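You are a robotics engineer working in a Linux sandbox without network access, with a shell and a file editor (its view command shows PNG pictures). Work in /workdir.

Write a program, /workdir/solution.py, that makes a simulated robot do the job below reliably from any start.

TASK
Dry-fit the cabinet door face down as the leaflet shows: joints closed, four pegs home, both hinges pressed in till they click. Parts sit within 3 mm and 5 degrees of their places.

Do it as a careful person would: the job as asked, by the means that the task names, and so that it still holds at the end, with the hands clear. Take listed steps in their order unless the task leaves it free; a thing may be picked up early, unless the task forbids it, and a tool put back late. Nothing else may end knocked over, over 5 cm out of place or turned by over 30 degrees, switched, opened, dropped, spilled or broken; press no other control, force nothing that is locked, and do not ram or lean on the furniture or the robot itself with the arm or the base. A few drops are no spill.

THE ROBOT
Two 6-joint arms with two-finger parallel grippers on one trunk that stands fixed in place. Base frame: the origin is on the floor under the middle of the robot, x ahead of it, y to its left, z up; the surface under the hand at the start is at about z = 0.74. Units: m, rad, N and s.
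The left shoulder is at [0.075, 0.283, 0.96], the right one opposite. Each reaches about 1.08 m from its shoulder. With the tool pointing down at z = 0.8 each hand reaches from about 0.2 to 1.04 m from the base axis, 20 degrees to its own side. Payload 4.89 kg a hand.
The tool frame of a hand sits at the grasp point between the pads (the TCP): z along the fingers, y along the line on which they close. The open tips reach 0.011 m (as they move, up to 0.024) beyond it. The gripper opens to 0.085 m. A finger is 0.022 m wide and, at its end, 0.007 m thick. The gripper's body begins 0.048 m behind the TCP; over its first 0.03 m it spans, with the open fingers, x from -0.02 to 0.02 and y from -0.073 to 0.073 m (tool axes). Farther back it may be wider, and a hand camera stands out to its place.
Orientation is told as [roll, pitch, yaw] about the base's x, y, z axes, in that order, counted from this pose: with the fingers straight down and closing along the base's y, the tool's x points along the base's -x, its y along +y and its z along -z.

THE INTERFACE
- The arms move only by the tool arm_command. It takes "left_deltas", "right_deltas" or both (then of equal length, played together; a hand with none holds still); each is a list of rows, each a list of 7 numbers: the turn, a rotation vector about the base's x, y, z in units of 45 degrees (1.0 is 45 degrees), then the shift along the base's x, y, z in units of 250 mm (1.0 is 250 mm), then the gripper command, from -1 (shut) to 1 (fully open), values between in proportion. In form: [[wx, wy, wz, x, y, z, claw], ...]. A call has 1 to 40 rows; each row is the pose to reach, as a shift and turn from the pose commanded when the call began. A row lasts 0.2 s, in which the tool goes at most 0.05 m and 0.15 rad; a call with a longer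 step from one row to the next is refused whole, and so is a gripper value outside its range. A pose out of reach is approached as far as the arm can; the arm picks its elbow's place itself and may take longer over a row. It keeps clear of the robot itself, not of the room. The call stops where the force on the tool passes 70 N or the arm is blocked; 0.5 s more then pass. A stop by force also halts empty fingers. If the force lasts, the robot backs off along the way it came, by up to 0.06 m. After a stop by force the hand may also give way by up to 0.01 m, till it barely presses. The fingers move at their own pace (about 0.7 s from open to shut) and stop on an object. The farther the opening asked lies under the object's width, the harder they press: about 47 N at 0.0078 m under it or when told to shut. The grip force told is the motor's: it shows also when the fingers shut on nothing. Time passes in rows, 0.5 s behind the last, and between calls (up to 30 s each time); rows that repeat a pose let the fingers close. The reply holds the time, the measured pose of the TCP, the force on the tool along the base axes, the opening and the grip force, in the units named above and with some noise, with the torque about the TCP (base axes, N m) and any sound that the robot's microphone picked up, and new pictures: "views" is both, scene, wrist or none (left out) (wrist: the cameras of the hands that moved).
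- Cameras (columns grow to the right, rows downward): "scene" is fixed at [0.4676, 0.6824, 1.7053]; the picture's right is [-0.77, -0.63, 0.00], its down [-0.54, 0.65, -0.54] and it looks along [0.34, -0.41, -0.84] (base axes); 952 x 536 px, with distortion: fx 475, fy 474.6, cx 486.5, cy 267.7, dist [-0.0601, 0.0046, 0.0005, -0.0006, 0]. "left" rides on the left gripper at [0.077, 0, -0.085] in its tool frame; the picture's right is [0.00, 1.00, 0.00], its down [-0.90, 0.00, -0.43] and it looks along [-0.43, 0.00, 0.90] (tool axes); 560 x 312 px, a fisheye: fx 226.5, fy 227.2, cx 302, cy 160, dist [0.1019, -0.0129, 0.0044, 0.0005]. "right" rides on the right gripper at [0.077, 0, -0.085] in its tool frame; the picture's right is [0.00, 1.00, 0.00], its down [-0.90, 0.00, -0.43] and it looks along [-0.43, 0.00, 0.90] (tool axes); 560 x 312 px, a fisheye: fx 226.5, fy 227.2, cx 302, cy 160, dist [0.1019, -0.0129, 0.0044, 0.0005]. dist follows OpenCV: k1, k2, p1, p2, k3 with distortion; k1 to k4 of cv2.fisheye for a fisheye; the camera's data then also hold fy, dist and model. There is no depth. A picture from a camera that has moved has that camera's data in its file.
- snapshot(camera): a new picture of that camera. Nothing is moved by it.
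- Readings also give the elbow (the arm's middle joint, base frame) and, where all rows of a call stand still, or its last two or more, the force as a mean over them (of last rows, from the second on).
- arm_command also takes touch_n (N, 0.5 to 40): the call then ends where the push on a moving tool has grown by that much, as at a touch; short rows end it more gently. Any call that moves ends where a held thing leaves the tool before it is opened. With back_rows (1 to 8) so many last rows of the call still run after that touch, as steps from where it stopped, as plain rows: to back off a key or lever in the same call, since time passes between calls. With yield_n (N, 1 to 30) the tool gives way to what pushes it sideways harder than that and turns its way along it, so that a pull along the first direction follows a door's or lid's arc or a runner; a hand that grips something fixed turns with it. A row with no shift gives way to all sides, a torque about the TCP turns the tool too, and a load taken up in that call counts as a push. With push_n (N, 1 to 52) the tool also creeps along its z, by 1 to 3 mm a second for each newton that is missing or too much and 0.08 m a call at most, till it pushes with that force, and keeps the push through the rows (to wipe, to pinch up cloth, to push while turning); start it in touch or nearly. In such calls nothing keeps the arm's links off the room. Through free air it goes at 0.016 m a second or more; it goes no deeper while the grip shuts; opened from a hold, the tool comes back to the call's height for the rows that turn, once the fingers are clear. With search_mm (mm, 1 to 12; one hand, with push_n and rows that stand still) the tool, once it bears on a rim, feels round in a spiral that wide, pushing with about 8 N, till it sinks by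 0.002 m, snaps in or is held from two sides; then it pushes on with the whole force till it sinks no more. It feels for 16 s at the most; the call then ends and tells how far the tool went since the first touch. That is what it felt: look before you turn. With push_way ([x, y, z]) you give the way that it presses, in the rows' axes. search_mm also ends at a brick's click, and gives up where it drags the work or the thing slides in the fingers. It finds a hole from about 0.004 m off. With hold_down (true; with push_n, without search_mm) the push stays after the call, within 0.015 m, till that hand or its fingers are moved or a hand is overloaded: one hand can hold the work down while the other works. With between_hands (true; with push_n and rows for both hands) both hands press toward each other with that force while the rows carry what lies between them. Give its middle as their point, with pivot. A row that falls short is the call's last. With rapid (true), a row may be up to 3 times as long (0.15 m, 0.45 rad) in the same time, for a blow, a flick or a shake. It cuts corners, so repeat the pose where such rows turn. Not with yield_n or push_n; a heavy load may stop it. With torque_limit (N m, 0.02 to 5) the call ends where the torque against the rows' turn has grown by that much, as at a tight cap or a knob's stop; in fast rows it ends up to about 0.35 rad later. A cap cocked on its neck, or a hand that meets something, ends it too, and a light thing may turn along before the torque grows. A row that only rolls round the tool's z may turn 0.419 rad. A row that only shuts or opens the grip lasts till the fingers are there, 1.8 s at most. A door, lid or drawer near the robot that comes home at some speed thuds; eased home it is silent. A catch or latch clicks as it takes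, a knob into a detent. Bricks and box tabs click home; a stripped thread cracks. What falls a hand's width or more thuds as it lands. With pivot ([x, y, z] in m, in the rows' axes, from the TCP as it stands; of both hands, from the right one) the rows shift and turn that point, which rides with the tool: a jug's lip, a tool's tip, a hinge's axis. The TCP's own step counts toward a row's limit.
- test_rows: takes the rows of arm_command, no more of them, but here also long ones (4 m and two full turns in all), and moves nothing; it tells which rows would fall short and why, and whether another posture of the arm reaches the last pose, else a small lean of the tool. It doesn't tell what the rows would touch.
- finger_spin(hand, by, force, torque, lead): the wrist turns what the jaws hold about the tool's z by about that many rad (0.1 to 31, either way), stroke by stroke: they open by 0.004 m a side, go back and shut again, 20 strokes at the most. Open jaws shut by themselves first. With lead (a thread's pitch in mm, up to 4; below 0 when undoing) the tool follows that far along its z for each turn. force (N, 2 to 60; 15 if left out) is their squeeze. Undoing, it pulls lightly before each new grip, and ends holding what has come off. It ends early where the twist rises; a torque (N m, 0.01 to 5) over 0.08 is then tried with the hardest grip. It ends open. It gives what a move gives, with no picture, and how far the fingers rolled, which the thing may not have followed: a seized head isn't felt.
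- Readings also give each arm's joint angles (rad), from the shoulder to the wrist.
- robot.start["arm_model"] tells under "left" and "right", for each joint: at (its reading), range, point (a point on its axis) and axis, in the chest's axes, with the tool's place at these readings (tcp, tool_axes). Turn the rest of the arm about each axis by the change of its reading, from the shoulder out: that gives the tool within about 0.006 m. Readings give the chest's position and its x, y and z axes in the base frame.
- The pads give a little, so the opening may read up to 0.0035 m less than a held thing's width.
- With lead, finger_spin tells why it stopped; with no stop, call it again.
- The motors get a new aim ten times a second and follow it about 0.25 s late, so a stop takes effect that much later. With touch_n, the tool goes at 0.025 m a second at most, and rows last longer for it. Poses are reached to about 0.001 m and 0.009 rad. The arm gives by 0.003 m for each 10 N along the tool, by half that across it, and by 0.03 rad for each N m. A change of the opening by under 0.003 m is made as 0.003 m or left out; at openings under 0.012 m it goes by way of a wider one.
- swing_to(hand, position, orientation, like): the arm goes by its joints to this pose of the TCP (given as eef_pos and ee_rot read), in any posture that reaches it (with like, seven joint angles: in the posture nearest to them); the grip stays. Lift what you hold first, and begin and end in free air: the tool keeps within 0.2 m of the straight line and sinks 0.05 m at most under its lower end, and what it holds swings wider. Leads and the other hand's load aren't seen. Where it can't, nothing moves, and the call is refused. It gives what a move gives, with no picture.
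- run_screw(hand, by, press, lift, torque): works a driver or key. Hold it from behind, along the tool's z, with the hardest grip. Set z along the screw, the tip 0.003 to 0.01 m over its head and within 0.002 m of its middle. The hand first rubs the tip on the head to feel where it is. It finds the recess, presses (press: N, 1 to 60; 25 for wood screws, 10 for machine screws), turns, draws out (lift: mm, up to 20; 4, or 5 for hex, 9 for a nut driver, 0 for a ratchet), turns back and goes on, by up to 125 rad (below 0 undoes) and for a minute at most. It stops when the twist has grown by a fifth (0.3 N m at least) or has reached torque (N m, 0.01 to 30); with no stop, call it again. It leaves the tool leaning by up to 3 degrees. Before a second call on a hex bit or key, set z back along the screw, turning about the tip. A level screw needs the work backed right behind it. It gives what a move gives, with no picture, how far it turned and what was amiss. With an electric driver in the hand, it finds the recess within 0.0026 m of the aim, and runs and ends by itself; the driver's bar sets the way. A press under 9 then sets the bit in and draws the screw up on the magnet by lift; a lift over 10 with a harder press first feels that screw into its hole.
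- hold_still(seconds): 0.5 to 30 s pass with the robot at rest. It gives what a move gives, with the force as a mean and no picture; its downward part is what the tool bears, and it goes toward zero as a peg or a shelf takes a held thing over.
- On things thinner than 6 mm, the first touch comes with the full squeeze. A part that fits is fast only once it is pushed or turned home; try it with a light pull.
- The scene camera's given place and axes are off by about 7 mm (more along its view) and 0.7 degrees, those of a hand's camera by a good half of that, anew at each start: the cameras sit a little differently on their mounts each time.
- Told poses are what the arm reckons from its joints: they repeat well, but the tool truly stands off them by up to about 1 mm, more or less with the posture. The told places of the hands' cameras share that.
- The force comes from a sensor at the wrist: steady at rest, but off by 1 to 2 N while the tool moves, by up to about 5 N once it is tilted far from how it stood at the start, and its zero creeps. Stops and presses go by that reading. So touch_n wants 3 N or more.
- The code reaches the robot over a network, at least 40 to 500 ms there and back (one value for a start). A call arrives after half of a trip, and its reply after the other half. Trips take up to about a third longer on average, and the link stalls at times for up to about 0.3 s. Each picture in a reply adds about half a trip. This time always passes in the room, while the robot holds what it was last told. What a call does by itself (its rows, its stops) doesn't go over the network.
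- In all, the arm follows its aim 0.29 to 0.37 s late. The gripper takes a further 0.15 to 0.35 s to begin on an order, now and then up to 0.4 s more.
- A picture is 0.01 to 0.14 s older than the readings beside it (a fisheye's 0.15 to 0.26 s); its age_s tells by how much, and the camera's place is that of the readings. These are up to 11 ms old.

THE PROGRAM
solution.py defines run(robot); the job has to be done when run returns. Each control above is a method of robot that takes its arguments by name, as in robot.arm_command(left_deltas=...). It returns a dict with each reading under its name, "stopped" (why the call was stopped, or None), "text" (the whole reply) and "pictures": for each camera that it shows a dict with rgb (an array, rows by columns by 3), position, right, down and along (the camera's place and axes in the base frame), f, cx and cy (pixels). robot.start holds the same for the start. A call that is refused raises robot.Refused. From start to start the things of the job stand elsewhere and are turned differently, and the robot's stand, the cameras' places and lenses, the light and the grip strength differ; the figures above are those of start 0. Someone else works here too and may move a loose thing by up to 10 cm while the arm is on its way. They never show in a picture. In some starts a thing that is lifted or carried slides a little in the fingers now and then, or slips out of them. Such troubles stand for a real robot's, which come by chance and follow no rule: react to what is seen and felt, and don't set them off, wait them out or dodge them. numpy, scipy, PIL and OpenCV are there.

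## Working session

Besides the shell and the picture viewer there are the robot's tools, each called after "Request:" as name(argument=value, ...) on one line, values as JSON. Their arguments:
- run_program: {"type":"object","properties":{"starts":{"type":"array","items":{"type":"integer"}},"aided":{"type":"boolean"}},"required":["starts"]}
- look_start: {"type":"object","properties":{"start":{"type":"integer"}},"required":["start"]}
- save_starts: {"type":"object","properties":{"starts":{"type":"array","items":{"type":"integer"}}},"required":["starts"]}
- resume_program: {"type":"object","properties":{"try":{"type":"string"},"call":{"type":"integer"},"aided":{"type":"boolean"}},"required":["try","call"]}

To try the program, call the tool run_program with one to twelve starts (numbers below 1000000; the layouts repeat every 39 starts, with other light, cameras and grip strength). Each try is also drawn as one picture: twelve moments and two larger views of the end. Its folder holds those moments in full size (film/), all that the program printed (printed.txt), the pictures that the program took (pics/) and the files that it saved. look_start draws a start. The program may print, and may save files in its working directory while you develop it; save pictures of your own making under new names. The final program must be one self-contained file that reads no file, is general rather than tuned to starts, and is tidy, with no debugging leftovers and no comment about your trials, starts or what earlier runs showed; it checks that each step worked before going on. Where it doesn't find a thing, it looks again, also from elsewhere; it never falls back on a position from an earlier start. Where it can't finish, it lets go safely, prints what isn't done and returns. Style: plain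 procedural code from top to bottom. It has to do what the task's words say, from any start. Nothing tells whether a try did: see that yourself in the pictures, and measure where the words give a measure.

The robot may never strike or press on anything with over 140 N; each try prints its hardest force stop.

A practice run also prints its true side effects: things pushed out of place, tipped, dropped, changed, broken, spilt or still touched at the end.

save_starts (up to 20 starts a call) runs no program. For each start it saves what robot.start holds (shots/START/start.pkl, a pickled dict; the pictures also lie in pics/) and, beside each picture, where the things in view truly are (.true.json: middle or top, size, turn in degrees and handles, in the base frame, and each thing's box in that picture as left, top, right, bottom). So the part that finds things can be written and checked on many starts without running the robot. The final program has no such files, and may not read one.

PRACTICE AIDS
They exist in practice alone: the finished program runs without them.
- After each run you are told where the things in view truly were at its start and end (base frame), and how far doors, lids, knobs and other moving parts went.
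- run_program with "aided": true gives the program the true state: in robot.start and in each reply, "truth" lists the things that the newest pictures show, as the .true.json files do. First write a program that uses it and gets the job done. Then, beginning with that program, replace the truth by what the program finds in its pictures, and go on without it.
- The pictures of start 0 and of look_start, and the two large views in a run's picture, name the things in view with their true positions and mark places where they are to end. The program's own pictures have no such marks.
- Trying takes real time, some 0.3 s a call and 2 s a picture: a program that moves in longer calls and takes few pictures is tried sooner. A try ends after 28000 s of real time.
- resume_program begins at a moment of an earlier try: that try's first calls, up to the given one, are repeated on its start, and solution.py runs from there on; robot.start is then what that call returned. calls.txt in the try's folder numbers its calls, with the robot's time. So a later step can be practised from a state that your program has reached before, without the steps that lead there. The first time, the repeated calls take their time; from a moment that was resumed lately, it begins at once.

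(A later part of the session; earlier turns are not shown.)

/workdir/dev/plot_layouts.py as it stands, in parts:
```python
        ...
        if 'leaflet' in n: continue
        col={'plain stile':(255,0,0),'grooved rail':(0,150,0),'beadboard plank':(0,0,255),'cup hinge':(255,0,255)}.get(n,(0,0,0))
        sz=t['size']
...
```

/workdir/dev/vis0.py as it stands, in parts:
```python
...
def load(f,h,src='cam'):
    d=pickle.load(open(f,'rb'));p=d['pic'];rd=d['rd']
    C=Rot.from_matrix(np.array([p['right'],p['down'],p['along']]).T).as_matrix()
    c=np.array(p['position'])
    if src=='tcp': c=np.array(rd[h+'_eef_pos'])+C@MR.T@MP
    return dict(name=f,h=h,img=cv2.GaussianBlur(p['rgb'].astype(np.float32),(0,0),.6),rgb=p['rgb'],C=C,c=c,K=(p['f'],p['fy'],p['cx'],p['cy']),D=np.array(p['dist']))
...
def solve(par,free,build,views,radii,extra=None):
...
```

View /tmp/a.png

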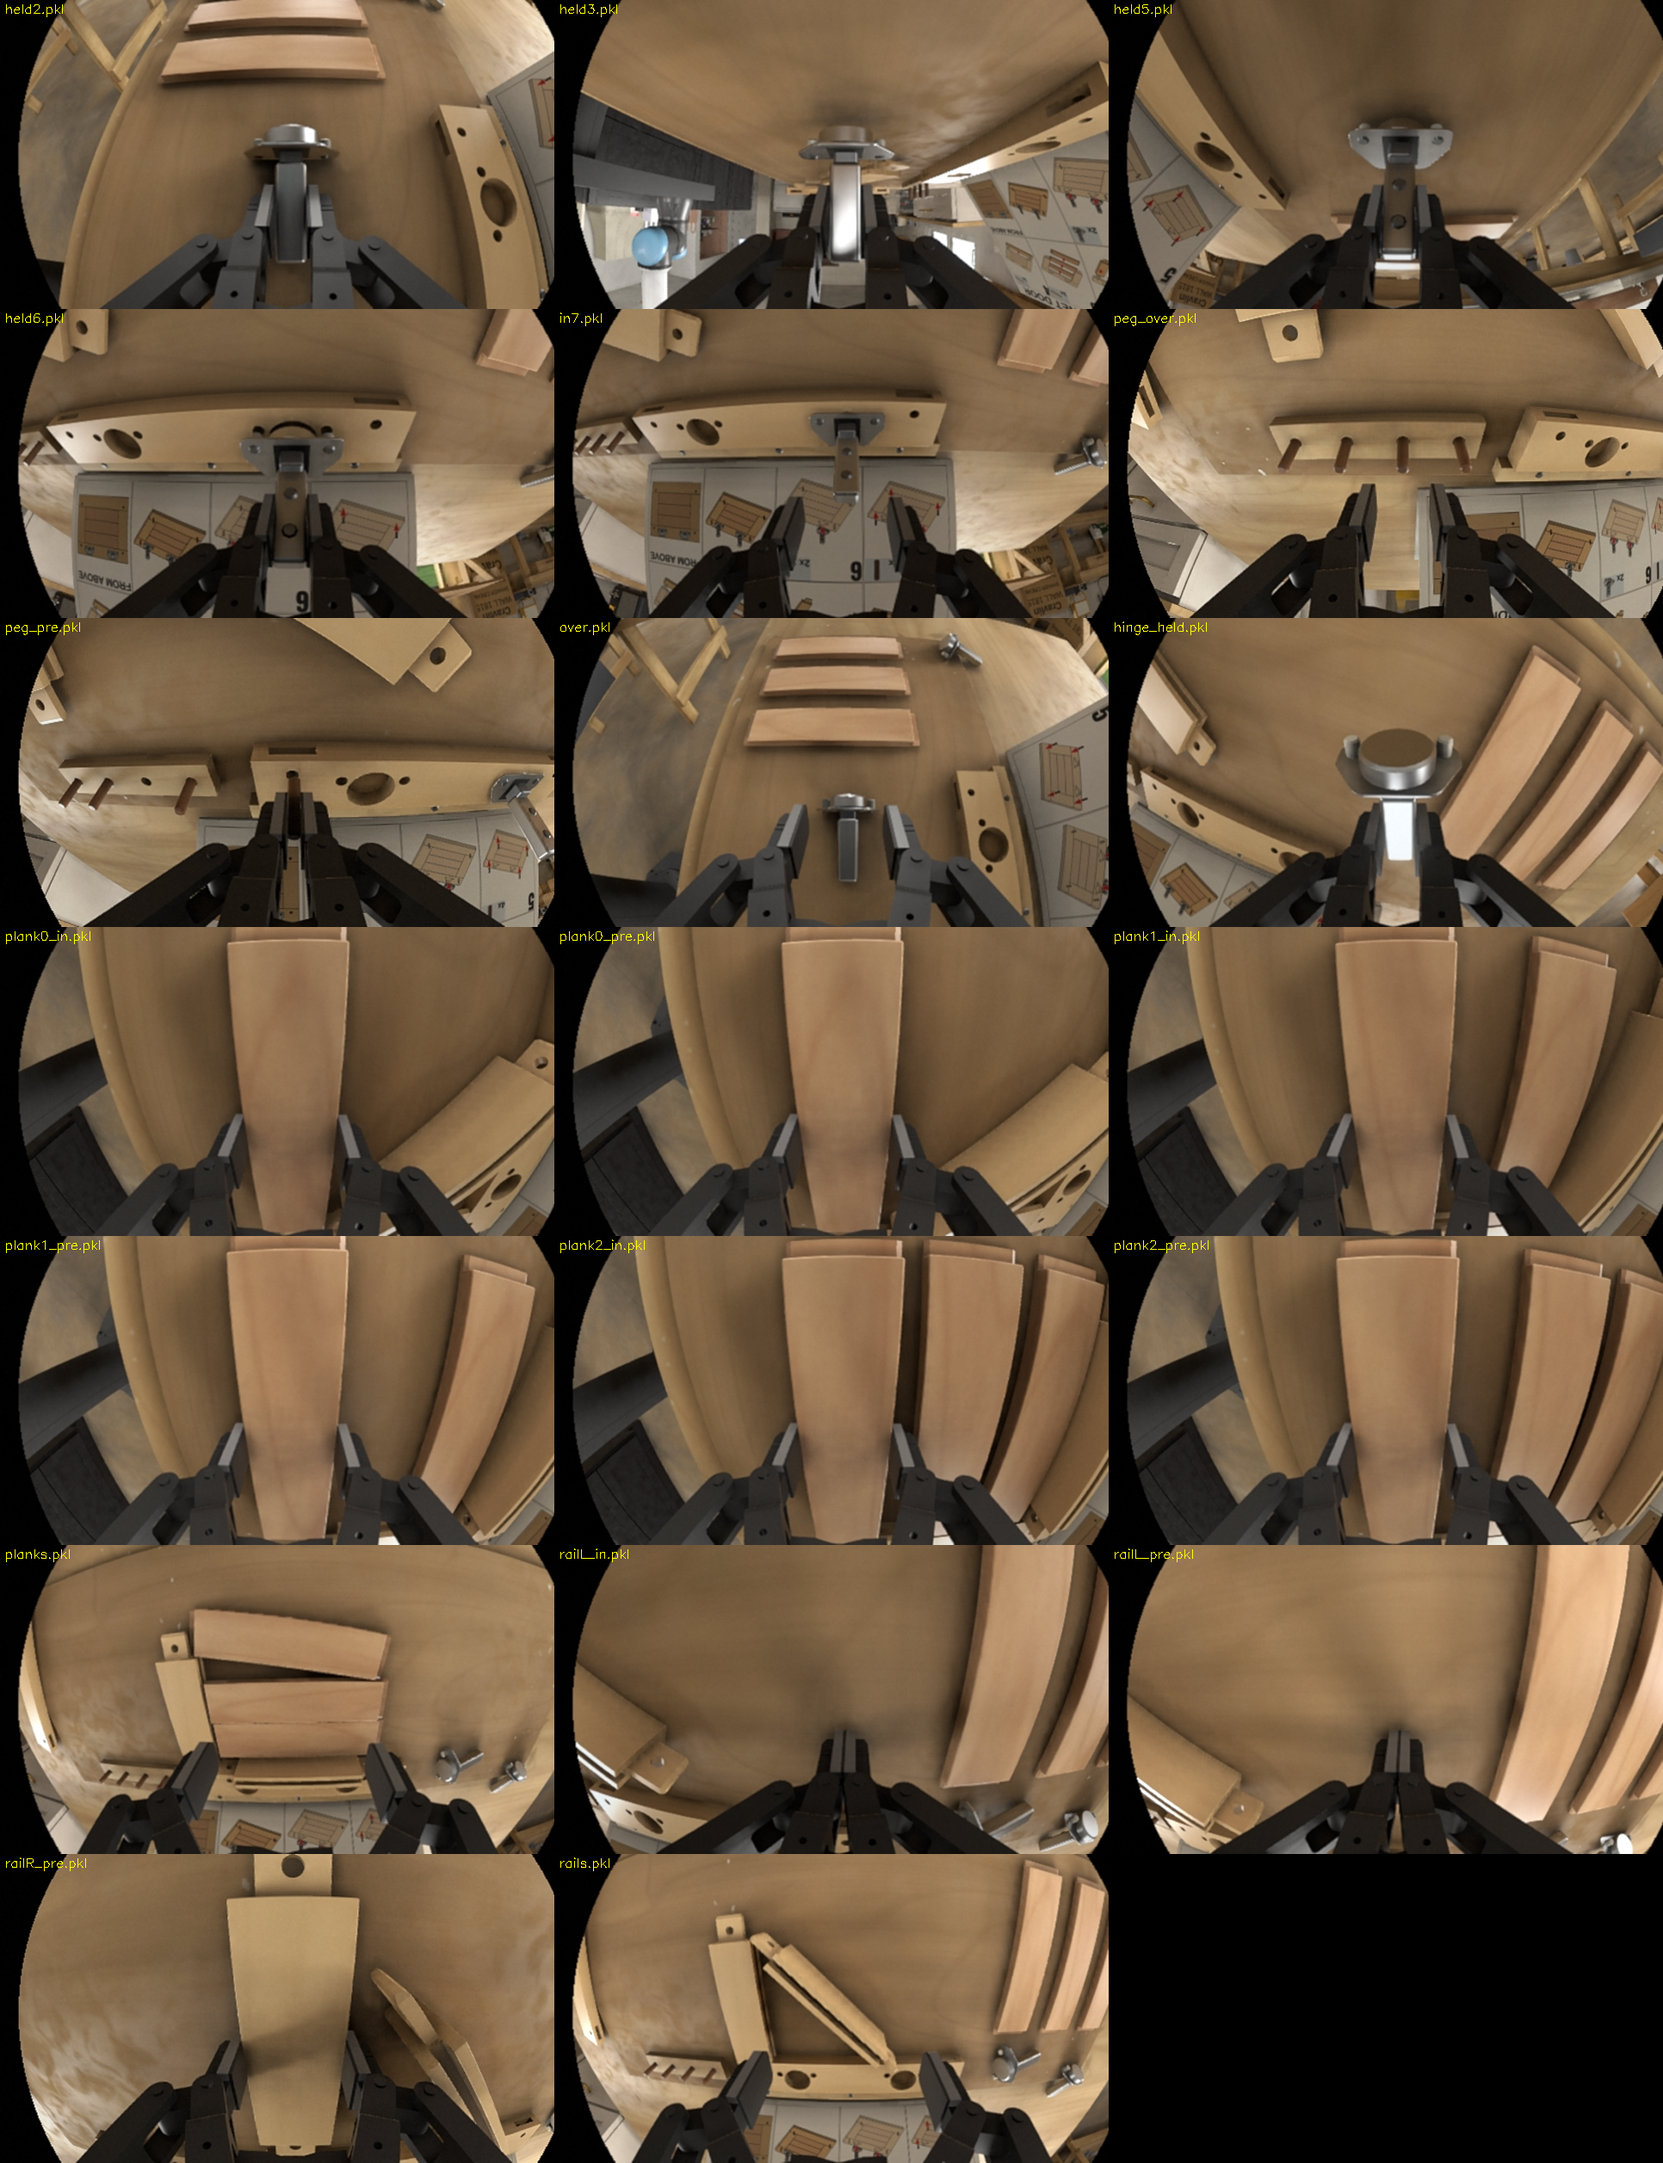

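View /tmp/b.png

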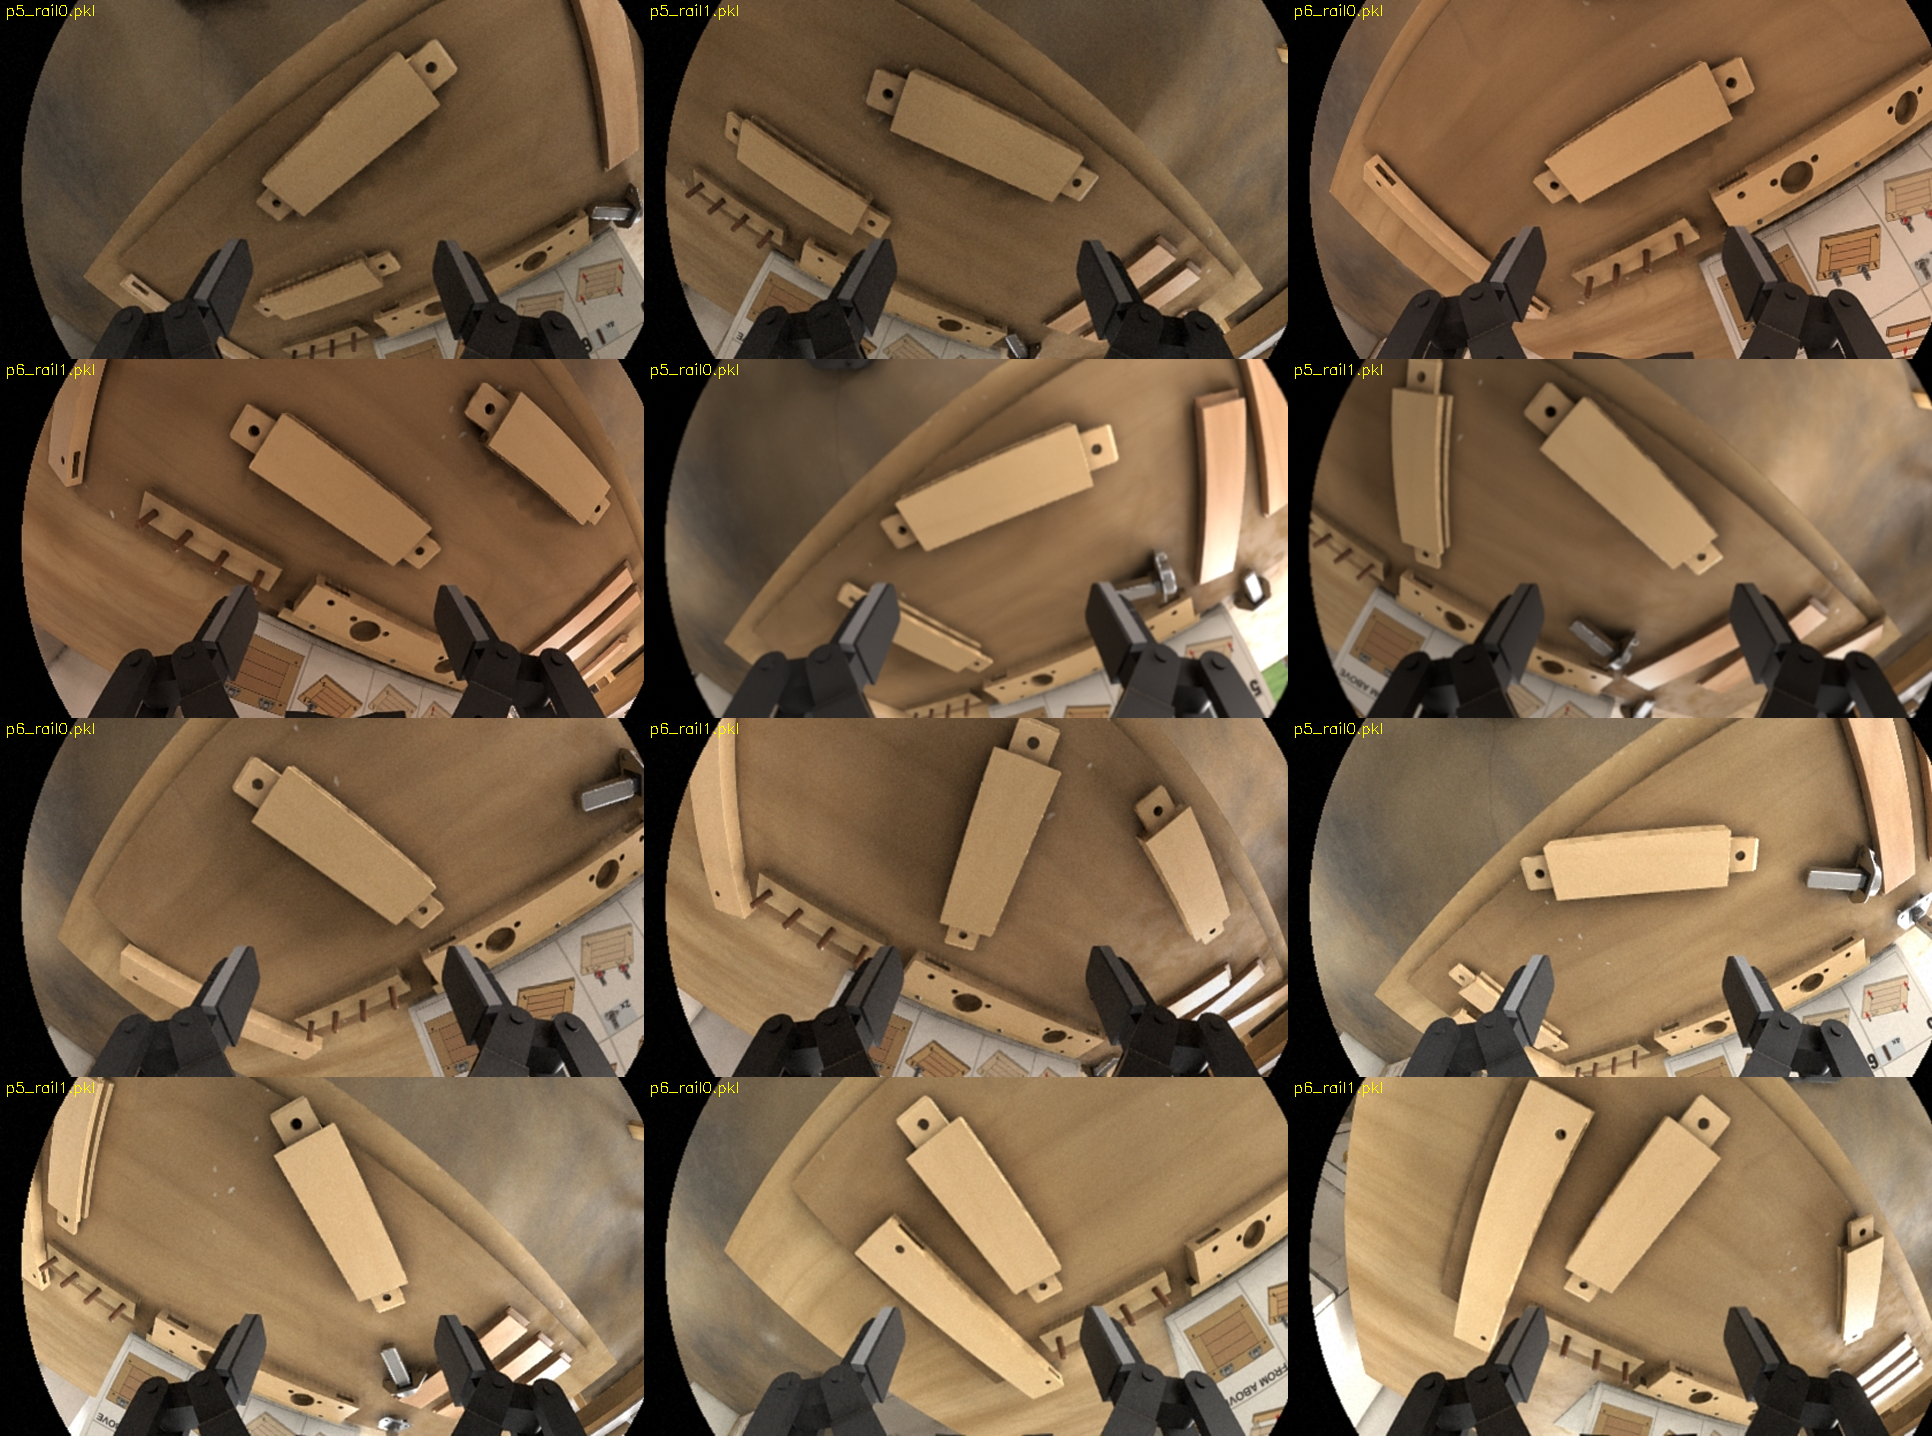

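```bash
mkdir -p /workdir/src; cd /workdir; cat > src/a_base.py <<'EOF'
"""Dry-fit the beadboard cabinet door: rails, planks, plain stile, pegs, hinges."""
import cv2
import numpy as np
from scipy.spatial.transform import Rotation

X, Y, Z = np.eye(3)
DEG = np.pi / 180
TABLE = 0.74
BOARD = TABLE + 0.009
SIDE = {"left": 1, "right": -1}

# A wooden part's frame lies in the middle of its top face, y along it, the grooved or
# mortised side towards -x. A peg's lies in its middle, z along it. A hinge's lies in its
# middle, z up the arm, x towards the narrow side of the flange.
WOOD = {"hinge stile": (0.150, 0.150, 0.019),  # half length without and with tenons, thickness
        "plain stile": (0.150, 0.150, 0.019),
        "rail": (0.076, 0.104, 0.019),
        "plank": (0.099, 0.107, 0.012)}
COUNT = {"hinge stile": 1, "plain stile": 1, "rail": 2, "plank": 3, "hinge": 2, "peg": 4}
FLANGE = [(-0.0185, -0.029), (-0.0075, -0.031), (0.0185, -0.015),
          (0.0185, 0.015), (-0.0075, 0.031), (-0.0185, 0.029)]

state = {}   # the robot, its last reply and what each hand holds
parts = []   # all parts found so far


# ---------------------------------------------------------------- geometry

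def turn(vector):
    return Rotation.from_rotvec(vector).as_matrix()


def turn_vector(R):
    return Rotation.from_matrix(R).as_rotvec()


def unit(v):
    return v / (np.linalg.norm(v, axis=-1, keepdims=True) + 1e-12)


def wrap(angle):
    return (angle + np.pi) % (2 * np.pi) - np.pi


def frame(position=(0, 0, 0), yaw=0.0, pitch=0.0, roll=0.0):
    T = np.eye(4)
    T[:3, :3] = Rotation.from_euler("xyz", [roll, pitch, yaw]).as_matrix()
    T[:3, 3] = position
    return T


def inverse(T):
    return np.linalg.inv(T)


def apply(T, points):
    return np.asarray(points) @ T[:3, :3].T + T[:3, 3]


def shifted(T, by):
    return frame(by) @ T


def yaw_of(T):
    return np.arctan2(-T[0, 1], T[1, 1])


def lean_of(T):
    return np.arccos(np.clip(T[2, 2], -1, 1))


def flat(T, z):
    return frame([T[0, 3], T[1, 3], z], yaw_of(T))

EOF
cat > src/b_vision.py <<'EOF'

# ---------------------------------------------------------------- cameras

mounts = {hand: np.eye(4) for hand in SIDE}  # from a camera's told pose to its true one


def camera(view):
    return view["told"] @ mounts[view["hand"]]


def bend(view, angle):
    k, a = view["dist"], angle * angle
    return angle * (1 + a * (k[0] + a * (k[1] + a * (k[2] + a * k[3]))))


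def project(view, points):
    q = apply(inverse(camera(view)), points)
    off = np.hypot(q[..., 0], q[..., 1]) + 1e-12
    scale = bend(view, np.minimum(np.arctan2(off, q[..., 2]), 1.6)) / off
    return q[..., :2] * scale[..., None] * view["focus"] + view["centre"]


def rays(view, pixels):
    q = (pixels - view["centre"]) / view["focus"]
    off = np.linalg.norm(q, axis=-1, keepdims=True) + 1e-12
    angles = np.linspace(0, 1.6, 800)
    angle = np.interp(off, bend(view, angles), angles)
    return np.concatenate([q / off * np.sin(angle), np.cos(angle)], -1) @ camera(view)[:3, :3].T


def sample(image, pixels, how=cv2.INTER_LINEAR):
    pixels = pixels.astype(np.float32)
    return cv2.remap(image, pixels[..., 0], pixels[..., 1], how)


def fingertip(opening):
    """How far the fingertips stand out beyond the TCP."""
    return np.sqrt(0.0575 ** 2 - (opening / 2 - 0.0055) ** 2) - 0.033


def make_view(hand, picture, tool, opening):
    """A picture with its camera, and for each pixel how far it is from fingers and rim."""
    told = frame(picture["position"])
    axes = np.array([picture["right"], picture["down"], picture["along"]]).T
    told[:3, :3] = Rotation.from_matrix(axes).as_matrix()
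    view = {"hand": hand, "told": told, "dist": picture["dist"],
            "focus": np.array([picture["f"], picture["fy"]]),
            "centre": np.array([picture["cx"], picture["cy"]]),
            "image": cv2.GaussianBlur(picture["rgb"].astype(np.float32), (0, 0), 0.6)}
    free = np.zeros(view["image"].shape[:2], np.uint8)
    cv2.circle(free, tuple(int(c) for c in view["centre"]), 278, 1, -1)
    free[:1], free[:, -1:], free[-10:] = 0, 0, 0
    inner, tip = opening / 2, fingertip(opening)
    pad = [(0.011, inner, tip), (0.011, inner + 0.008, tip),
           (0.011, inner, tip - 0.04), (0.011, inner + 0.017, tip - 0.04)]
    links = [(0.018, inner - 0.004, tip - 0.038), (0.018, inner + 0.032, tip - 0.044),
             (0.02, 0.003, -0.07), (0.02, 0.064, -0.07)]
    for side in (-1, 1):
        for shape in (pad, links):
            corners = [(sx * x, side * y, z) for x, y, z in shape for sx in (-1, 1)]
            hull = cv2.convexHull(project(view, apply(tool, corners)).astype(np.int32))
            cv2.fillConvexPoly(free, hull, 0)
    view["room"] = cv2.distanceTransform(free, cv2.DIST_L2, 3)
    return view


def greyness(rgb, wood):
    """Blue in excess of what wood of the given colour has; steel stands out in it."""
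    return rgb[..., 2] - rgb[..., 0] * wood[..., 2] / (wood[..., 0] + 1)


# ---------------------------------------------------------------- outlines of the parts
# A row holds a point of an edge, the normal of its face, and the way out of that face.

def edge(a, b, normal, count):
    a, b = np.array(a, float), np.array(b, float)
    steps = (np.arange(count)[:, None] + 1) / (count + 1)
    tail = np.r_[normal, np.cross(unit(b - a), normal)]
    return np.hstack([a + steps * (b - a), np.tile(tail, (count, 1))])


def ring(corners, normal, counts):
    """The edges of a face whose corners run anticlockwise about its normal."""
    ends = zip(corners, np.roll(corners, -1, axis=0), counts)
    return np.vstack([edge(a, b, normal, n) for a, b, n in ends])


def oblong(x0, x1, y0, y1, z, counts):
    return ring([(x0, y0, z), (x1, y0, z), (x1, y1, z), (x0, y1, z)], Z, counts)


def hole(x, y, z, radius, count):
    angle = np.arange(count) * 2 * np.pi / count
    out = np.c_[np.cos(angle), np.sin(angle), 0 * angle]
    return np.hstack([[x, y, z] + radius * out, np.tile(Z, (count, 1)), -out])


def make_outlines():
    stile = [oblong(-0.025, 0.025, -0.15, 0.15, 0, (12, 28, 12, 28))]
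    stile += [hole(-0.013, s * 0.125, 0, 0.0038, 10) for s in (-1, 1)]
    bores = [hole(0.0025, s * 0.07, 0, 0.0173, 20) for s in (-1, 1)]
    bores += [hole(-0.007, y, 0, 0.0038, 6) for y in (-0.0925, -0.0475, 0.0475, 0.0925)]
    rail = [oblong(-0.025, 0.025, -0.076, 0.076, 0, (12, 24, 12, 24))]
    rail += [oblong(-0.015, 0.015, 0.078, 0.104, -0.0065, (0, 4, 0, 4)),
             oblong(-0.015, 0.015, -0.104, -0.078, -0.0065, (0, 4, 0, 4))]
    rail += [hole(0, s * 0.088, -0.0065, 0.0042, 8) for s in (-1, 1)]
    plank = [oblong(-0.025, 0.025, -0.099, 0.099, 0, (16, 24, 16, 24))]
    back = [(0.0104, -0.009, -0.018), (0.0104, 0.009, -0.018),
            (0.0104, 0.009, 0.039), (0.0104, -0.009, 0.039)]
    hinge = [ring(back, X, (4, 16, 8, 16)),
             ring([(x, y, -0.0255) for x, y in FLANGE], Z, (4, 8, 8, 8, 4, 14)),
             oblong(-0.003, 0.0104, -0.009, 0.009, 0.039, (4, 4, 4, 4))]
    return {"hinge stile": np.vstack(stile + bores), "plain stile": np.vstack(stile),
            "rail": np.vstack(rail), "plank": np.vstack(plank), "hinge": np.vstack(hinge)}


OUTLINES = make_outlines()


def outline(part, eye):
    """The rows of a part's outline that face the eye, in the base frame."""
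    rows = OUTLINES[part["kind"]]
    R = part["pose"][:3, :3].T
    point, normal, out = apply(part["pose"], rows[:, :3]), rows[:, 3:6] @ R, rows[:, 6:] @ R
    facing = (unit(eye - point) * normal).sum(1) > 0.35
    return point[facing], np.cross(normal, out)[facing], out[facing]


# ---------------------------------------------------------------- fitting outlines to pictures

def find_edges(part, view, reach):
    """For each point of the outline in view, the nearest clear edge within reach (pixels)."""
    point, along, out = outline(part, camera(view)[:3, 3])
    if len(point):
        seen = sample(view["room"], project(view, point)[None])[0] > 4
        point, along, out = point[seen], along[seen], out[seen]
    if not len(point):
        return None
    pixel = project(view, point)
    tangent = unit(project(view, point + 1e-4 * along) - pixel)
    across = tangent[:, ::-1] * [1, -1]
    across *= np.sign(((project(view, point + 1e-4 * out) - pixel) * across).sum(1))[:, None]
    steps = np.arange(-reach - 1, reach + 1.01, 0.25)
    line = pixel[:, None] + steps[:, None] * across[:, None]
    profile = np.mean([sample(view["image"], line + k * tangent[:, None], cv2.INTER_CUBIC)
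                       for k in (-1, 0, 1)], axis=0)
    drop = (profile[:, :-4] - profile[:, 4:]) / (profile.mean((1, 2))[:, None, None] + 25)
    if part["kind"] == "hinge":
        around = sample(view["image"], (pixel + 7 * across)[None])[0]
        slope = 2.5 * greyness(drop, np.median(around, axis=0))
    else:
        slope = np.linalg.norm(drop, axis=2) * np.where(drop.sum(2) > 0, 1, 0.5)
    steps = steps[2:-2]
    peaks = (slope[:, 1:-1] >= slope[:, 2:]) & (slope[:, 1:-1] > slope[:, :-2])
    merit = peaks * slope[:, 1:-1] * np.exp(-0.5 * (steps[1:-1] / (0.6 * reach)) ** 2)
    row, best = np.arange(len(point)), merit.argmax(1) + 1
    before, peak, after = (slope[row, best + k] for k in (-1, 0, 1))
    offset = steps[best] + 0.25 * np.clip((after - before) / (4 * peak - 2 * before - 2 * after + 1e-9), -1, 1)
    found = pixel + offset[:, None] * across
    plane = unit(np.cross(rays(view, found - tangent), rays(view, found + tangent)))
    return point, plane, np.clip(peak / 0.1, 0, 1) * (merit.max(1) > 0.015), offset


def agreement(part, views):
    """The share of a part's outline that the views confirm, and the number of points judged."""
    found = [f for f in (find_edges(part, view, 3) for view in views) if f]
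    good = np.concatenate([[0]] + [f[2] * (abs(f[3]) < 1.2) for f in found])
    return good.mean(), len(good) - 1


def fit(group, views, reaches=(5, 3, 2, 1.5), give=0.0003, calibrate=False):
    """Move the parts till their outlines lie on the edges seen. Their height and lean stay
    within about give (m); with calibrate the cameras' mounts are fitted as well."""
    first = [part["pose"].copy() for part in group]
    size = 6 * len(group) + 12
    stiff = 1 / np.array([0.02, 0.02, give, 12 * give, 12 * give, 0.3]) ** 2
    for reach in np.repeat(reaches, 2):
        H, g = np.zeros((size, size)), np.zeros(size)
        for i, part in enumerate(group):
            T, own = part["pose"], np.arange(6 * i, 6 * i + 6)
            H[own, own] += stiff
            g[own] += stiff * np.r_[T[:3, 3] - first[i][:3, 3], turn_vector(T[:3, :3] @ first[i][:3, :3].T)]
            for view in views:
                found = find_edges(part, view, reach)
                if not found:
                    continue
                point, plane, strength, offset = found
                C = camera(view)
                ray = point - C[:3, 3]
                pull = plane * view["focus"][0] / np.linalg.norm(ray, axis=1)[:, None]
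                J = np.hstack([pull, np.cross(point - T[:3, 3], pull),
                               -pull @ C[:3, :3], -np.cross(ray, pull) @ C[:3, :3]])
                weight = strength / (1 + (offset / (0.3 * reach)) ** 2)
                index = np.r_[own, size - 9 + 3 * SIDE[view["hand"]] + np.arange(6)]
                H[np.ix_(index, index)] += J.T @ (J * weight[:, None])
                g[index] += J.T @ (weight * (pull * ray).sum(1))
        H[-12:, -12:] += np.eye(12) * (1e4 if calibrate else 1e16)
        step = -np.linalg.solve(H, g).reshape(-1, 6)
        for part, s in zip(group, step):
            part["pose"] = shifted(part["pose"], s[:3])
            part["pose"][:3, :3] = turn(s[3:]) @ part["pose"][:3, :3]
        for hand, s in zip(("right", "left"), step[-2:]):
            mounts[hand] = mounts[hand] @ frame(s[:3], *s[:2:-1])


# ---------------------------------------------------------------- finding parts from above

CELL = 0.002


def mosaic(views, low, high):
    """The views laid onto the level of the parts' tops: rows along x, columns along y."""
    x, y = np.meshgrid(*(np.arange(a, b, CELL) for a, b in zip(low, high)), indexing="ij")
    points = np.dstack([x, y, np.full_like(x, BOARD + 0.016)])
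    total, weights = 0, 1e-9
    for view in views:
        pixels = project(view, points)
        far = np.linalg.norm(points - camera(view)[:3, 3], axis=2)
        weight = np.clip(sample(view["room"], pixels) / 15 - 0.4, 0, 1) ** 2 * (0.35 / far) ** 12
        total = total + sample(view["image"], pixels) * weight[..., None]
        weights = weights + weight
    return (total / weights[..., None]).astype(np.float32)


def patch(image, x, y, half_x, half_y):
    """At each cell, the mean over an oblong that lies at (x, y) from it."""
    size = (2 * round(half_y / CELL) + 1, 2 * round(half_x / CELL) + 1)
    return np.roll(cv2.blur(image, size), (-round(x / CELL), -round(y / CELL)), (0, 1))


def likeness(kind, light, grey):
    """How much each cell looks like the middle of an unturned part of this kind."""
    if kind in WOOD:
        half = WOOD[kind][0]
        drops = [patch(light, s * 0.02, t * half / 2, 0.002, half / 2 - 0.004)
                 - patch(light, s * 0.03, t * half / 2, 0.002, half / 2 - 0.004)
                 for s in (-1, 1) for t in (-1, 1)]
        for t in (-1, 1):
            if kind == "rail":
                drops.append(patch(light, 0, t * 0.096, 0.01, 0.004) - patch(light, 0, t * 0.112, 0.01, 0.002))
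                drops += [patch(light, s * 0.02, t * 0.07, 0.002, 0.002)
                          - patch(light, s * 0.022, t * 0.086, 0.002, 0.006) for s in (-1, 1)]
            else:
                drops.append(patch(light, 0, t * (half - 0.006), 0.018, 0.002)
                             - patch(light, 0, t * (half + 0.008), 0.018, 0.004))
            if kind == "hinge stile":
                drops.append(patch(light, 0, t * 0.03, 0.014, 0.01) - patch(light, 0.002, t * 0.07, 0.01, 0.01))
    else:
        arm = [patch(grey, x, 0, 0.01, 0.004) - patch(grey, x, s * 0.016, 0.01, 0.002)
               for x in (-0.028, -0.004) for s in (-1, 1)]
        drops = arm + [patch(grey, -0.03, 0, 0.004, 0.004) - patch(grey, -0.05, 0, 0.004, 0.006),
                       patch(grey, 0.03, 0, 0.004, 0.012) - patch(grey, 0.052, 0, 0.002, 0.012)]
        drops += [patch(grey, 0.028, s * 0.014, 0.004, 0.004) - patch(grey, -0.01, s * 0.02, 0.01, 0.004) for s in (-1, 1)]
    drops = np.tanh(np.array(drops) / 0.2)
    return 0.7 * drops.mean(0) + 0.3 * drops.min(0)


def spot(kinds, views, low, high):
    """For each kind, the likeliest places in an area as (likeness, x, y, yaw), best first."""
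    rgb = mosaic(views, low, high) + 8
    light = np.log(rgb.mean(2))
    blue = np.log(rgb[..., 2] / rgb[..., 0])
    rows, columns = light.shape
    side = int(np.hypot(rows, columns)) + 2
    best = {kind: np.full((2, rows, columns), -1.0) for kind in kinds}
    for degrees in range(0, 180, 3):
        M = cv2.getRotationMatrix2D((columns / 2, rows / 2), -degrees, 1)
        M[:, 2] += (side - columns) / 2, (side - rows) / 2
        turned = [cv2.warpAffine(image, M, (side, side), borderMode=cv2.BORDER_REPLICATE) for image in (light, blue)]
        for kind in kinds:
            for flip in (1,) if kind in WOOD else (1, -1):
                score = likeness(kind, *(image[::flip, ::flip] for image in turned))[::flip, ::flip]
                score = cv2.warpAffine(score, M, (columns, rows), flags=cv2.WARP_INVERSE_MAP)
                best[kind][1][score > best[kind][0]] = (degrees + 90 - 90 * flip) * DEG
                best[kind][0] = np.maximum(best[kind][0], score)
    places = {}
    for kind, (score, yaw) in best.items():
        i, j = np.nonzero((score == cv2.dilate(score, np.ones((15, 15)))) & (score > 0.2))
        places[kind] = sorted(zip(score[i, j], low[0] + i * CELL, low[1] + j * CELL, yaw[i, j]), reverse=True)
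    return places
EOF
cat > dev/t_common.py <<'EOF'
import sys,glob,pickle,time
for f in sorted(glob.glob('/workdir/src/[a-y]_*.py')): exec(compile(open(f).read(),f,'exec'))
np.set_printoptions(precision=4,suppress=True,linewidth=200)
DOWN4=np.diag([-1.,1,-1,1])
def ld(f,h=None):
    d=pickle.load(open(f,'rb'));h=h or d['h'];rd=d['rd']
    T=frame(rd[h+'_eef_pos'],*rd[h+'_ee_rot'][::-1])@DOWN4
    v=make_view(h,d['pic'],T,rd[h+'_width']);v['name']=f;v['tool']=T;v['truth']=d.get('truth');return v
KN={'grooved rail':'rail','beadboard plank':'plank','cup hinge':'hinge','walnut peg':'peg','plain stile':'plain stile','hinge stile':'hinge stile'}
def truth(run):
    T=pickle.load(open(run+'/truth.pk','rb'));out=[]
    b=[t for t in T if t['name']=='door parts board'][0]['centre']
    out.append(dict(kind='hinge stile',c=np.array([b[0]+.125,b[1],.758]),yaw=-90,tilt=0))
    for t in T:
        if t['name'] in KN and t['name']!='hinge stile': out.append(dict(kind=KN[t['name']],c=np.array(t['centre']),yaw=t['yaw'],tilt=t['tilt']))
    return out
def draw(v,group,sc=3):
    im=cv2.resize(v['image'][:,:,::-1].clip(0,255).astype(np.uint8),None,fx=sc,fy=sc,interpolation=cv2.INTER_CUBIC)
    m=cv2.resize((v['room']>0).astype(np.uint8),None,fx=sc,fy=sc);im[cv2.morphologyEx(m,cv2.MORPH_GRADIENT,np.ones((2,2)))>0]=(255,128,0)
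    for p in group:
        f=find_edges(p,v,3)
        if f:
            for u,w,o in zip(project(v,f[0]),f[2],f[3]): cv2.circle(im,tuple(np.round((u+.5)*sc-.5).astype(int)),1,(0,255,0) if w>.5 and abs(o)<1.2 else (0,0,255),-1)
    return im
def sheet(ims,nc,out='/tmp/a.png'):
    ims=list(ims)
    while len(ims)%nc: ims.append(ims[0]*0)
    cv2.imwrite(out,np.vstack([np.hstack(ims[i:i+nc]) for i in range(0,len(ims),nc)]))
EOF
cat > dev/t_spot.py <<'EOF'
exec(open('/workdir/dev/t_common.py').read())
for s in (0,4,10,12,13,21,24,30,36,38,22,33):
    run=f'runs/007_start{s}';vs=[ld(f) for f in sorted(glob.glob(run+'/s[0-9]*.pkl'))];T=truth(run)
    t=time.time();pl=spot(['hinge stile','plain stile','rail','plank','hinge'],vs,(.53,-.62),(1.17,.86));print(s,'t',round(time.time()-t,1))
    for k,L in pl.items():
        o=[]
        for sc,x,y,yaw in L[:COUNT[k]+2]:
            tt=min([t for t in T if t['kind']==k],key=lambda t:np.hypot(*(t['c'][:2]-[x,y])));d=np.hypot(*(tt['c'][:2]-[x,y]))
            da=(yaw/DEG-tt['yaw']-{'rail':0}.get(k,90));da=(da+90)%180-90 if k!='hinge' else (da+180)%360-180
            o.append(f"{sc:.2f}"+(f"*({d*1e3:.0f},{da:.0f})" if d<.02 else ''))
        print('   ',k,*o)
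EOF
python3 dev/t_spot.py
```

```text
0 t 10.9
    hinge stile 0.78*(8,0) 0.56 0.53
    plain stile 0.88*(4,-1) 0.75 0.72
    rail 0.98*(2,-1) 0.95*(4,-1) 0.59 0.55
    plank 0.92 0.92*(9,-1) 0.89*(12,0) 0.87*(11,0) 0.85
    hinge 0.93*(9,3) 0.90*(7,5) 0.71 0.58
4 t 10.8
    hinge stile 0.80*(4,0) 0.54 0.54
    plain stile 0.98*(7,1) 0.80 0.78
    rail 1.00*(4,1) 0.98*(5,0) 0.59 0.59
    plank 0.99*(6,0) 0.95*(3,1) 0.93 0.91*(6,1) 0.89
    hinge 0.95*(3,-4) 0.95*(5,-4) 0.73 0.65
10 t 10.8
    hinge stile 0.74*(7,-3) 0.63 0.57
    plain stile 0.96*(1,0) 0.82 0.82
    rail 0.98*(2,0) 0.96*(3,-1) 0.58 0.55
    plank 0.98*(11,0) 0.97*(11,0) 0.96*(11,0) 0.87 0.85
    hinge 0.95*(6,0) 0.82 0.78 0.65
12 t 10.9
    hinge stile 0.82*(3,0) 0.54 0.53
    plain stile 0.96*(2,1) 0.84 0.80
    rail 0.98*(4,0) 0.97*(3,1) 0.55 0.54
    plank 0.94*(3,0) 0.89*(4,-2) 0.87 0.85 0.82
    hinge 0.96*(4,-5) 0.96*(2,-5) 0.94*(1,-6) 0.76
13 t 9.4
    hinge stile 0.82*(2,0) 0.52 0.48
    plain stile 0.98*(7,0) 0.80 0.67
    rail 0.98*(6,0) 0.98*(5,-2) 0.59 0.58
    plank 0.93*(4,-1) 0.92 0.89 0.87*(3,0) 0.86
    hinge 0.94*(9,4) 0.94*(8,4) 0.90*(2,-1) 0.75
21 t 9.1
    hinge stile 0.87*(6,0) 0.54 0.51
    plain stile 0.99*(3,0) 0.89 0.85
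    rail 0.99*(2,0) 0.99*(3,-2) 0.70 0.66
    plank 0.99*(3,0) 0.96*(5,0) 0.93 0.91 0.91
    hinge 0.94*(7,-5) 0.91*(9,-4) 0.84 0.78
24 t 9.6
    hinge stile 0.86*(4,0) 0.68 0.56
    plain stile 0.97*(3,1) 0.85 0.83
    rail 0.98*(4,-2) 0.98*(3,-3) 0.62 0.57
    plank 0.97*(1,0) 0.96*(2,0) 0.94*(1,0) 0.91 0.89
    hinge 0.94*(3,1) 0.89*(3,6) 0.69 0.65
30 t 9.5
    hinge stile 0.87*(2,0) 0.61 0.60
    plain stile 0.95*(4,0) 0.85 0.83
    rail 0.99*(1,0) 0.99*(4,1) 0.67 0.64
    plank 0.99*(6,0) 0.99*(3,0) 0.98*(5,-1) 0.92 0.91
    hinge 0.94*(3,-2) 0.94*(4,-2) 0.94*(4,6) 0.67
36 t 9.5
    hinge stile 0.87*(4,0) 0.53 0.51
    plain stile 0.99*(5,0) 0.87 0.85
    rail 0.99*(5,0) 0.98*(3,1) 0.60 0.59
    plank 0.96*(4,0) 0.95*(4,0) 0.92*(3,0) 0.91 0.89
    hinge 0.95*(6,4) 0.93*(1,2) 0.78 0.68
38 t 10.1
    hinge stile 0.82*(4,0) 0.53 0.53
    plain stile 0.99*(1,1) 0.87 0.79
    rail 0.99*(2,0) 0.99*(2,0) 0.62 0.56
    plank 0.96*(3,0) 0.94 0.94 0.93 0.92*(1,2)
    hinge 0.94*(3,-6) 0.78*(5,3) 0.78*(4,3) 0.76
22 t 10.6
    hinge stile 0.81*(3,0) 0.52 0.50
    plain stile 0.87*(1,-1) 0.79 0.76
    rail 0.99*(4,-1) 0.97*(2,2) 0.67 0.61
    plank 0.97 0.95*(5,0) 0.95*(6,1) 0.91 0.86
    hinge 0.95*(1,-7) 0.80*(5,16) 0.79 0.76
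33 t 10.2
    hinge stile 0.84*(7,0) 0.55 0.52
    plain stile 0.93*(4,-1) 0.82 0.75
    rail 0.99*(5,2) 0.99*(6,-1) 0.63 0.59
    plank 0.99*(7,1) 0.94*(7,0) 0.93*(4,0) 0.92 0.91
    hinge 0.96*(7,-2) 0.93*(3,-2) 0.78 0.78
```

```bash
cd /workdir; cat > dev/t_cal.py <<'EOF'
exec(open('/workdir/dev/t_common.py').read())
import os
out={};ims=[]
for s in (0,4,10,12,13,21,24,30,36,38,22,33):
    for h in SIDE: mounts[h]=np.eye(4)
    run=f'runs/007_start{s}';vs=[ld(f) for f in sorted(glob.glob(run+'/s[0-9]*.pkl'))];T=truth(run)
    if not os.path.exists(run+'/spot.pk'): pickle.dump(spot(['hinge stile','plain stile','rail','plank','hinge'],vs,(.53,-.62),(1.17,.86)),open(run+'/spot.pk','wb'))
    pl=pickle.load(open(run+'/spot.pk','rb'))
    _,x,y,yaw=pl['hinge stile'][0]
    st=dict(kind='hinge stile',pose=frame([x,y,BOARD+.019],wrap(2*yaw)/2))
    cs=[ld(f) for f in sorted(glob.glob(run+'/c_*.pkl'))]
    t=time.time()
    fit([st],vs,(8,5,3),give=1e-5,calibrate=False)
    fit([st],vs+cs,(12,8,8,5,5,3,2,1.5),give=1e-5,calibrate=True)
    print(s,round(time.time()-t,1),(st['pose'][:3,3]-T[0]['c'])[:2]*1e3,round(yaw_of(st['pose'])/DEG,2),[np.r_[mounts[h][:3,3]*1e3,turn_vector(mounts[h][:3,:3])/DEG].round(2) for h in SIDE])
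    print('    ',np.array([agreement(st,[v])[0] for v in cs]).round(2))
    out[s]=(dict(mounts),st)
    if s in(0,33): ims+=[draw(v,[st],1.7) for v in cs[1:9:2]]
pickle.dump(out,open('/tmp/cal.pk','wb'));sheet(ims,2)
EOF
python3 dev/t_cal.py
```

```text
0 0.6 [ 0.0827 -0.3909] 0.02 [array([ 4.51, -2.52, -5.01,  0.19, -0.05,  0.32]), array([ 1.18,  0.47, -3.93, -0.4 , -0.18,  0.08])]
     [0.96 0.95 0.93 0.99 0.98 0.97 0.97 0.98 0.99 0.99]
4 0.6 [-0.463   0.8409] 0.1 [array([ 3.33,  3.38,  6.32,  0.03,  0.27, -0.18]), array([-0.38,  7.05, -2.58, -0.23,  0.14, -0.03])]
     [0.99 0.98 0.96 0.99 0.99 0.8  0.85 0.72 0.8  0.86]
10 0.6 [ 0.0165 -1.3394] -0.13 [array([-0.26, -5.23, -3.16,  0.35, -0.47, -0.08]), array([-0.6 ,  0.38,  0.3 , -0.1 ,  0.15,  0.18])]
     [0.99 0.99 0.98 0.98 0.99 0.99 0.98 0.99 0.99 0.91]
12 0.7 [-0.1105 -0.1347] -0.17 [array([ 1.47, -1.59, -0.54, -0.19,  0.09, -0.01]), array([ 0.72, -1.44,  0.9 , -0.53,  0.75,  0.01])]
     [0.99 0.92 0.96 0.95 0.97 0.96 0.91 0.96 0.95 0.94]
13 0.8 [-0.9223 -0.0767] 0.02 [array([ 1.66, -2.73, -9.74, -0.66,  0.24,  0.29]), array([-2.69, -0.89,  4.6 , -0.2 , -0.41,  0.04])]
     [0.98 0.97 0.98 0.97 0.98 0.97 0.99 0.96 0.97 0.99]
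21 0.7 [-0.4426 -0.6376] -0.16 [array([ 3.1 , -4.07,  5.08, -0.01, -0.24, -0.15]), array([0.98, 2.14, 1.2 , 0.27, 0.05, 0.26])]
     [0.99 0.98 0.98 0.99 0.99 0.99 0.99 0.99 0.99 0.99]
24 0.7 [-0.398  -0.3817] -0.02 [array([ 2.05,  1.08,  3.59, -0.05, -0.06, -0.19]), array([-1.24, -1.67,  4.75, -0.58,  0.21,  0.37])]
     [0.99 0.97 0.95 0.95 0.99 0.99 0.98 0.99 0.99 0.91]
30 0.7 [-1.3632 -0.2717] -0.04 [array([ 1.27,  0.34,  7.88,  0.05,  0.35, -0.22]), array([ 0.41, -3.5 , -0.16, -0.7 ,  0.01, -0.17])]
     [0.99 0.99 0.99 0.99 0.99 0.97 0.93 0.99 0.95 0.93]
36 0.7 [-0.5956 -0.5741] 0.11 [array([-3.75,  0.56,  3.23, -0.42,  0.11,  0.27]), array([-1.8 ,  1.36,  4.78, -0.5 ,  0.51, -0.16])]
     [0.98 0.95 0.99 0.98 0.78 0.99 0.98 0.96 0.98 0.99]
38 0.7 [-0.5269 -0.2602] 0.14 [array([ 1.07,  0.12, -3.38, -0.17, -0.22,  0.14]), array([-1.59, -3.47,  3.05, -0.3 ,  0.55, -0.06])]
     [0.99 0.95 0.94 0.97 0.99 0.99 0.99 0.99 0.95 0.96]
22 0.7 [-0.3356 -1.2133] -0.13 [array([-0.33,  2.23,  9.53, -0.29,  0.16,  0.23]), array([-4.03, -1.15,  3.06, -0.32,  0.16,  0.01])]
     [0.99 0.96 0.99 0.97 0.86 0.99 0.99 0.99 0.98 0.97]
33 0.7 [-0.3519 -0.1575] -0.0 [array([ 0.2 ,  1.31,  8.81, -0.6 , -0.16,  0.17]), array([-1.34,  1.03,  6.31, -0.16, -0.03,  0.1 ])]
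     [0.99 0.91 0.96 0.97 0.99 0.98 0.99 0.99 0.99 0.99]
```

```bash
cd /workdir; cat > dev/t_fing.py <<'EOF'
exec(open('/workdir/dev/t_common.py').read())
cal=pickle.load(open('/tmp/cal.pk','rb'));ims=[]
for s in (0,13,33):
    run=f'runs/007_start{s}';mounts.update(cal[s][0])
    vs=[ld(f) for f in sorted(glob.glob(run+'/*.pkl'))]
    for h in SIDE:
        M=[inverse(v['tool'])@v['told'] for v in vs if v['hand']==h]
        A=np.array([np.r_[m[:3,3]*1e3,turn_vector(m[:3,:3])*1e3] for m in M]);print(s,h,A.mean(0).round(2),A.std(0).round(2))
        if s==0 and h=='left': print((A-A.mean(0)).round(2)[:12])
        v=[v for v in vs if v['hand']==h and 'rail' in v['name'] or v['hand']==h and 's01' in v['name']][0]
        w=.0853;t=fingertip(w)
        im=cv2.resize((255*(v['image'][:,:,::-1].clip(0,255)/255)**.6).astype(np.uint8),None,fx=6,fy=6,interpolation=cv2.INTER_CUBIC)
        for sy in(-1,1):
            for x in(-.011,.011):
                for y in (w/2,w/2+.007):
                    for z in (t,t-.0375):
                        u=project(v,apply(v['tool'],[x,sy*y,z]));cv2.circle(im,tuple(np.round((u+.5)*6-.5).astype(int)),2,(0,255,0),-1)
        ims.append(np.hstack([im[180*6:290*6,165*6:240*6],im[180*6:290*6,355*6:430*6]]))
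sheet(ims[:4],2)
EOF
python3 dev/t_fing.py
```

```text
0 left [  77.17    0.17  -85.2  -350.03 -350.57 1542.85] [0.23 0.33 0.16 1.12 1.26 0.65]
[[ 0.17  0.19 -0.29 -0.59 -1.22 -1.25]
 [-0.37  0.18  0.11  1.76  0.92  0.12]
 [ 0.01 -0.65  0.25 -1.92  2.22  0.6 ]
 [-0.11  0.18  0.15  0.43 -1.24  0.32]
 [-0.53 -0.85  0.2  -0.31  3.18  0.75]
 [ 0.05 -0.13  0.14 -0.73 -0.86  0.31]
 [-0.3   0.1  -0.12  0.41 -0.06 -0.43]
 [-0.04 -0.15 -0.27  0.43  0.06  0.56]
 [ 0.12  0.3   0.19  1.44  0.24 -0.77]
 [ 0.25 -0.35 -0.15 -1.36  1.27 -1.06]
 [-0.28  0.32 -0.04  2.61 -0.04 -0.71]
 [-0.01 -0.27 -0.24 -0.77  1.18 -0.28]]
0 right [  76.46    0.07  -84.54 -349.55 -350.85 1542.91] [0.23 0.3  0.16 1.8  0.94 0.6 ]
13 left [  76.89   -0.03  -84.84 -348.67 -348.54 1541.68] [0.21 0.28 0.17 0.6  0.83 0.7 ]
13 right [  76.58    0.35  -84.57 -348.33 -348.41 1542.22] [0.3  0.29 0.24 0.79 0.72 0.68]
33 left [  76.98   -0.44  -85.36 -349.15 -350.2  1542.79] [0.35 0.26 0.17 1.04 0.92 0.6 ]
33 right [  76.96    0.54  -84.55 -349.23 -349.95 1542.5 ] [0.39 0.34 0.15 0.96 0.87 0.87]
```

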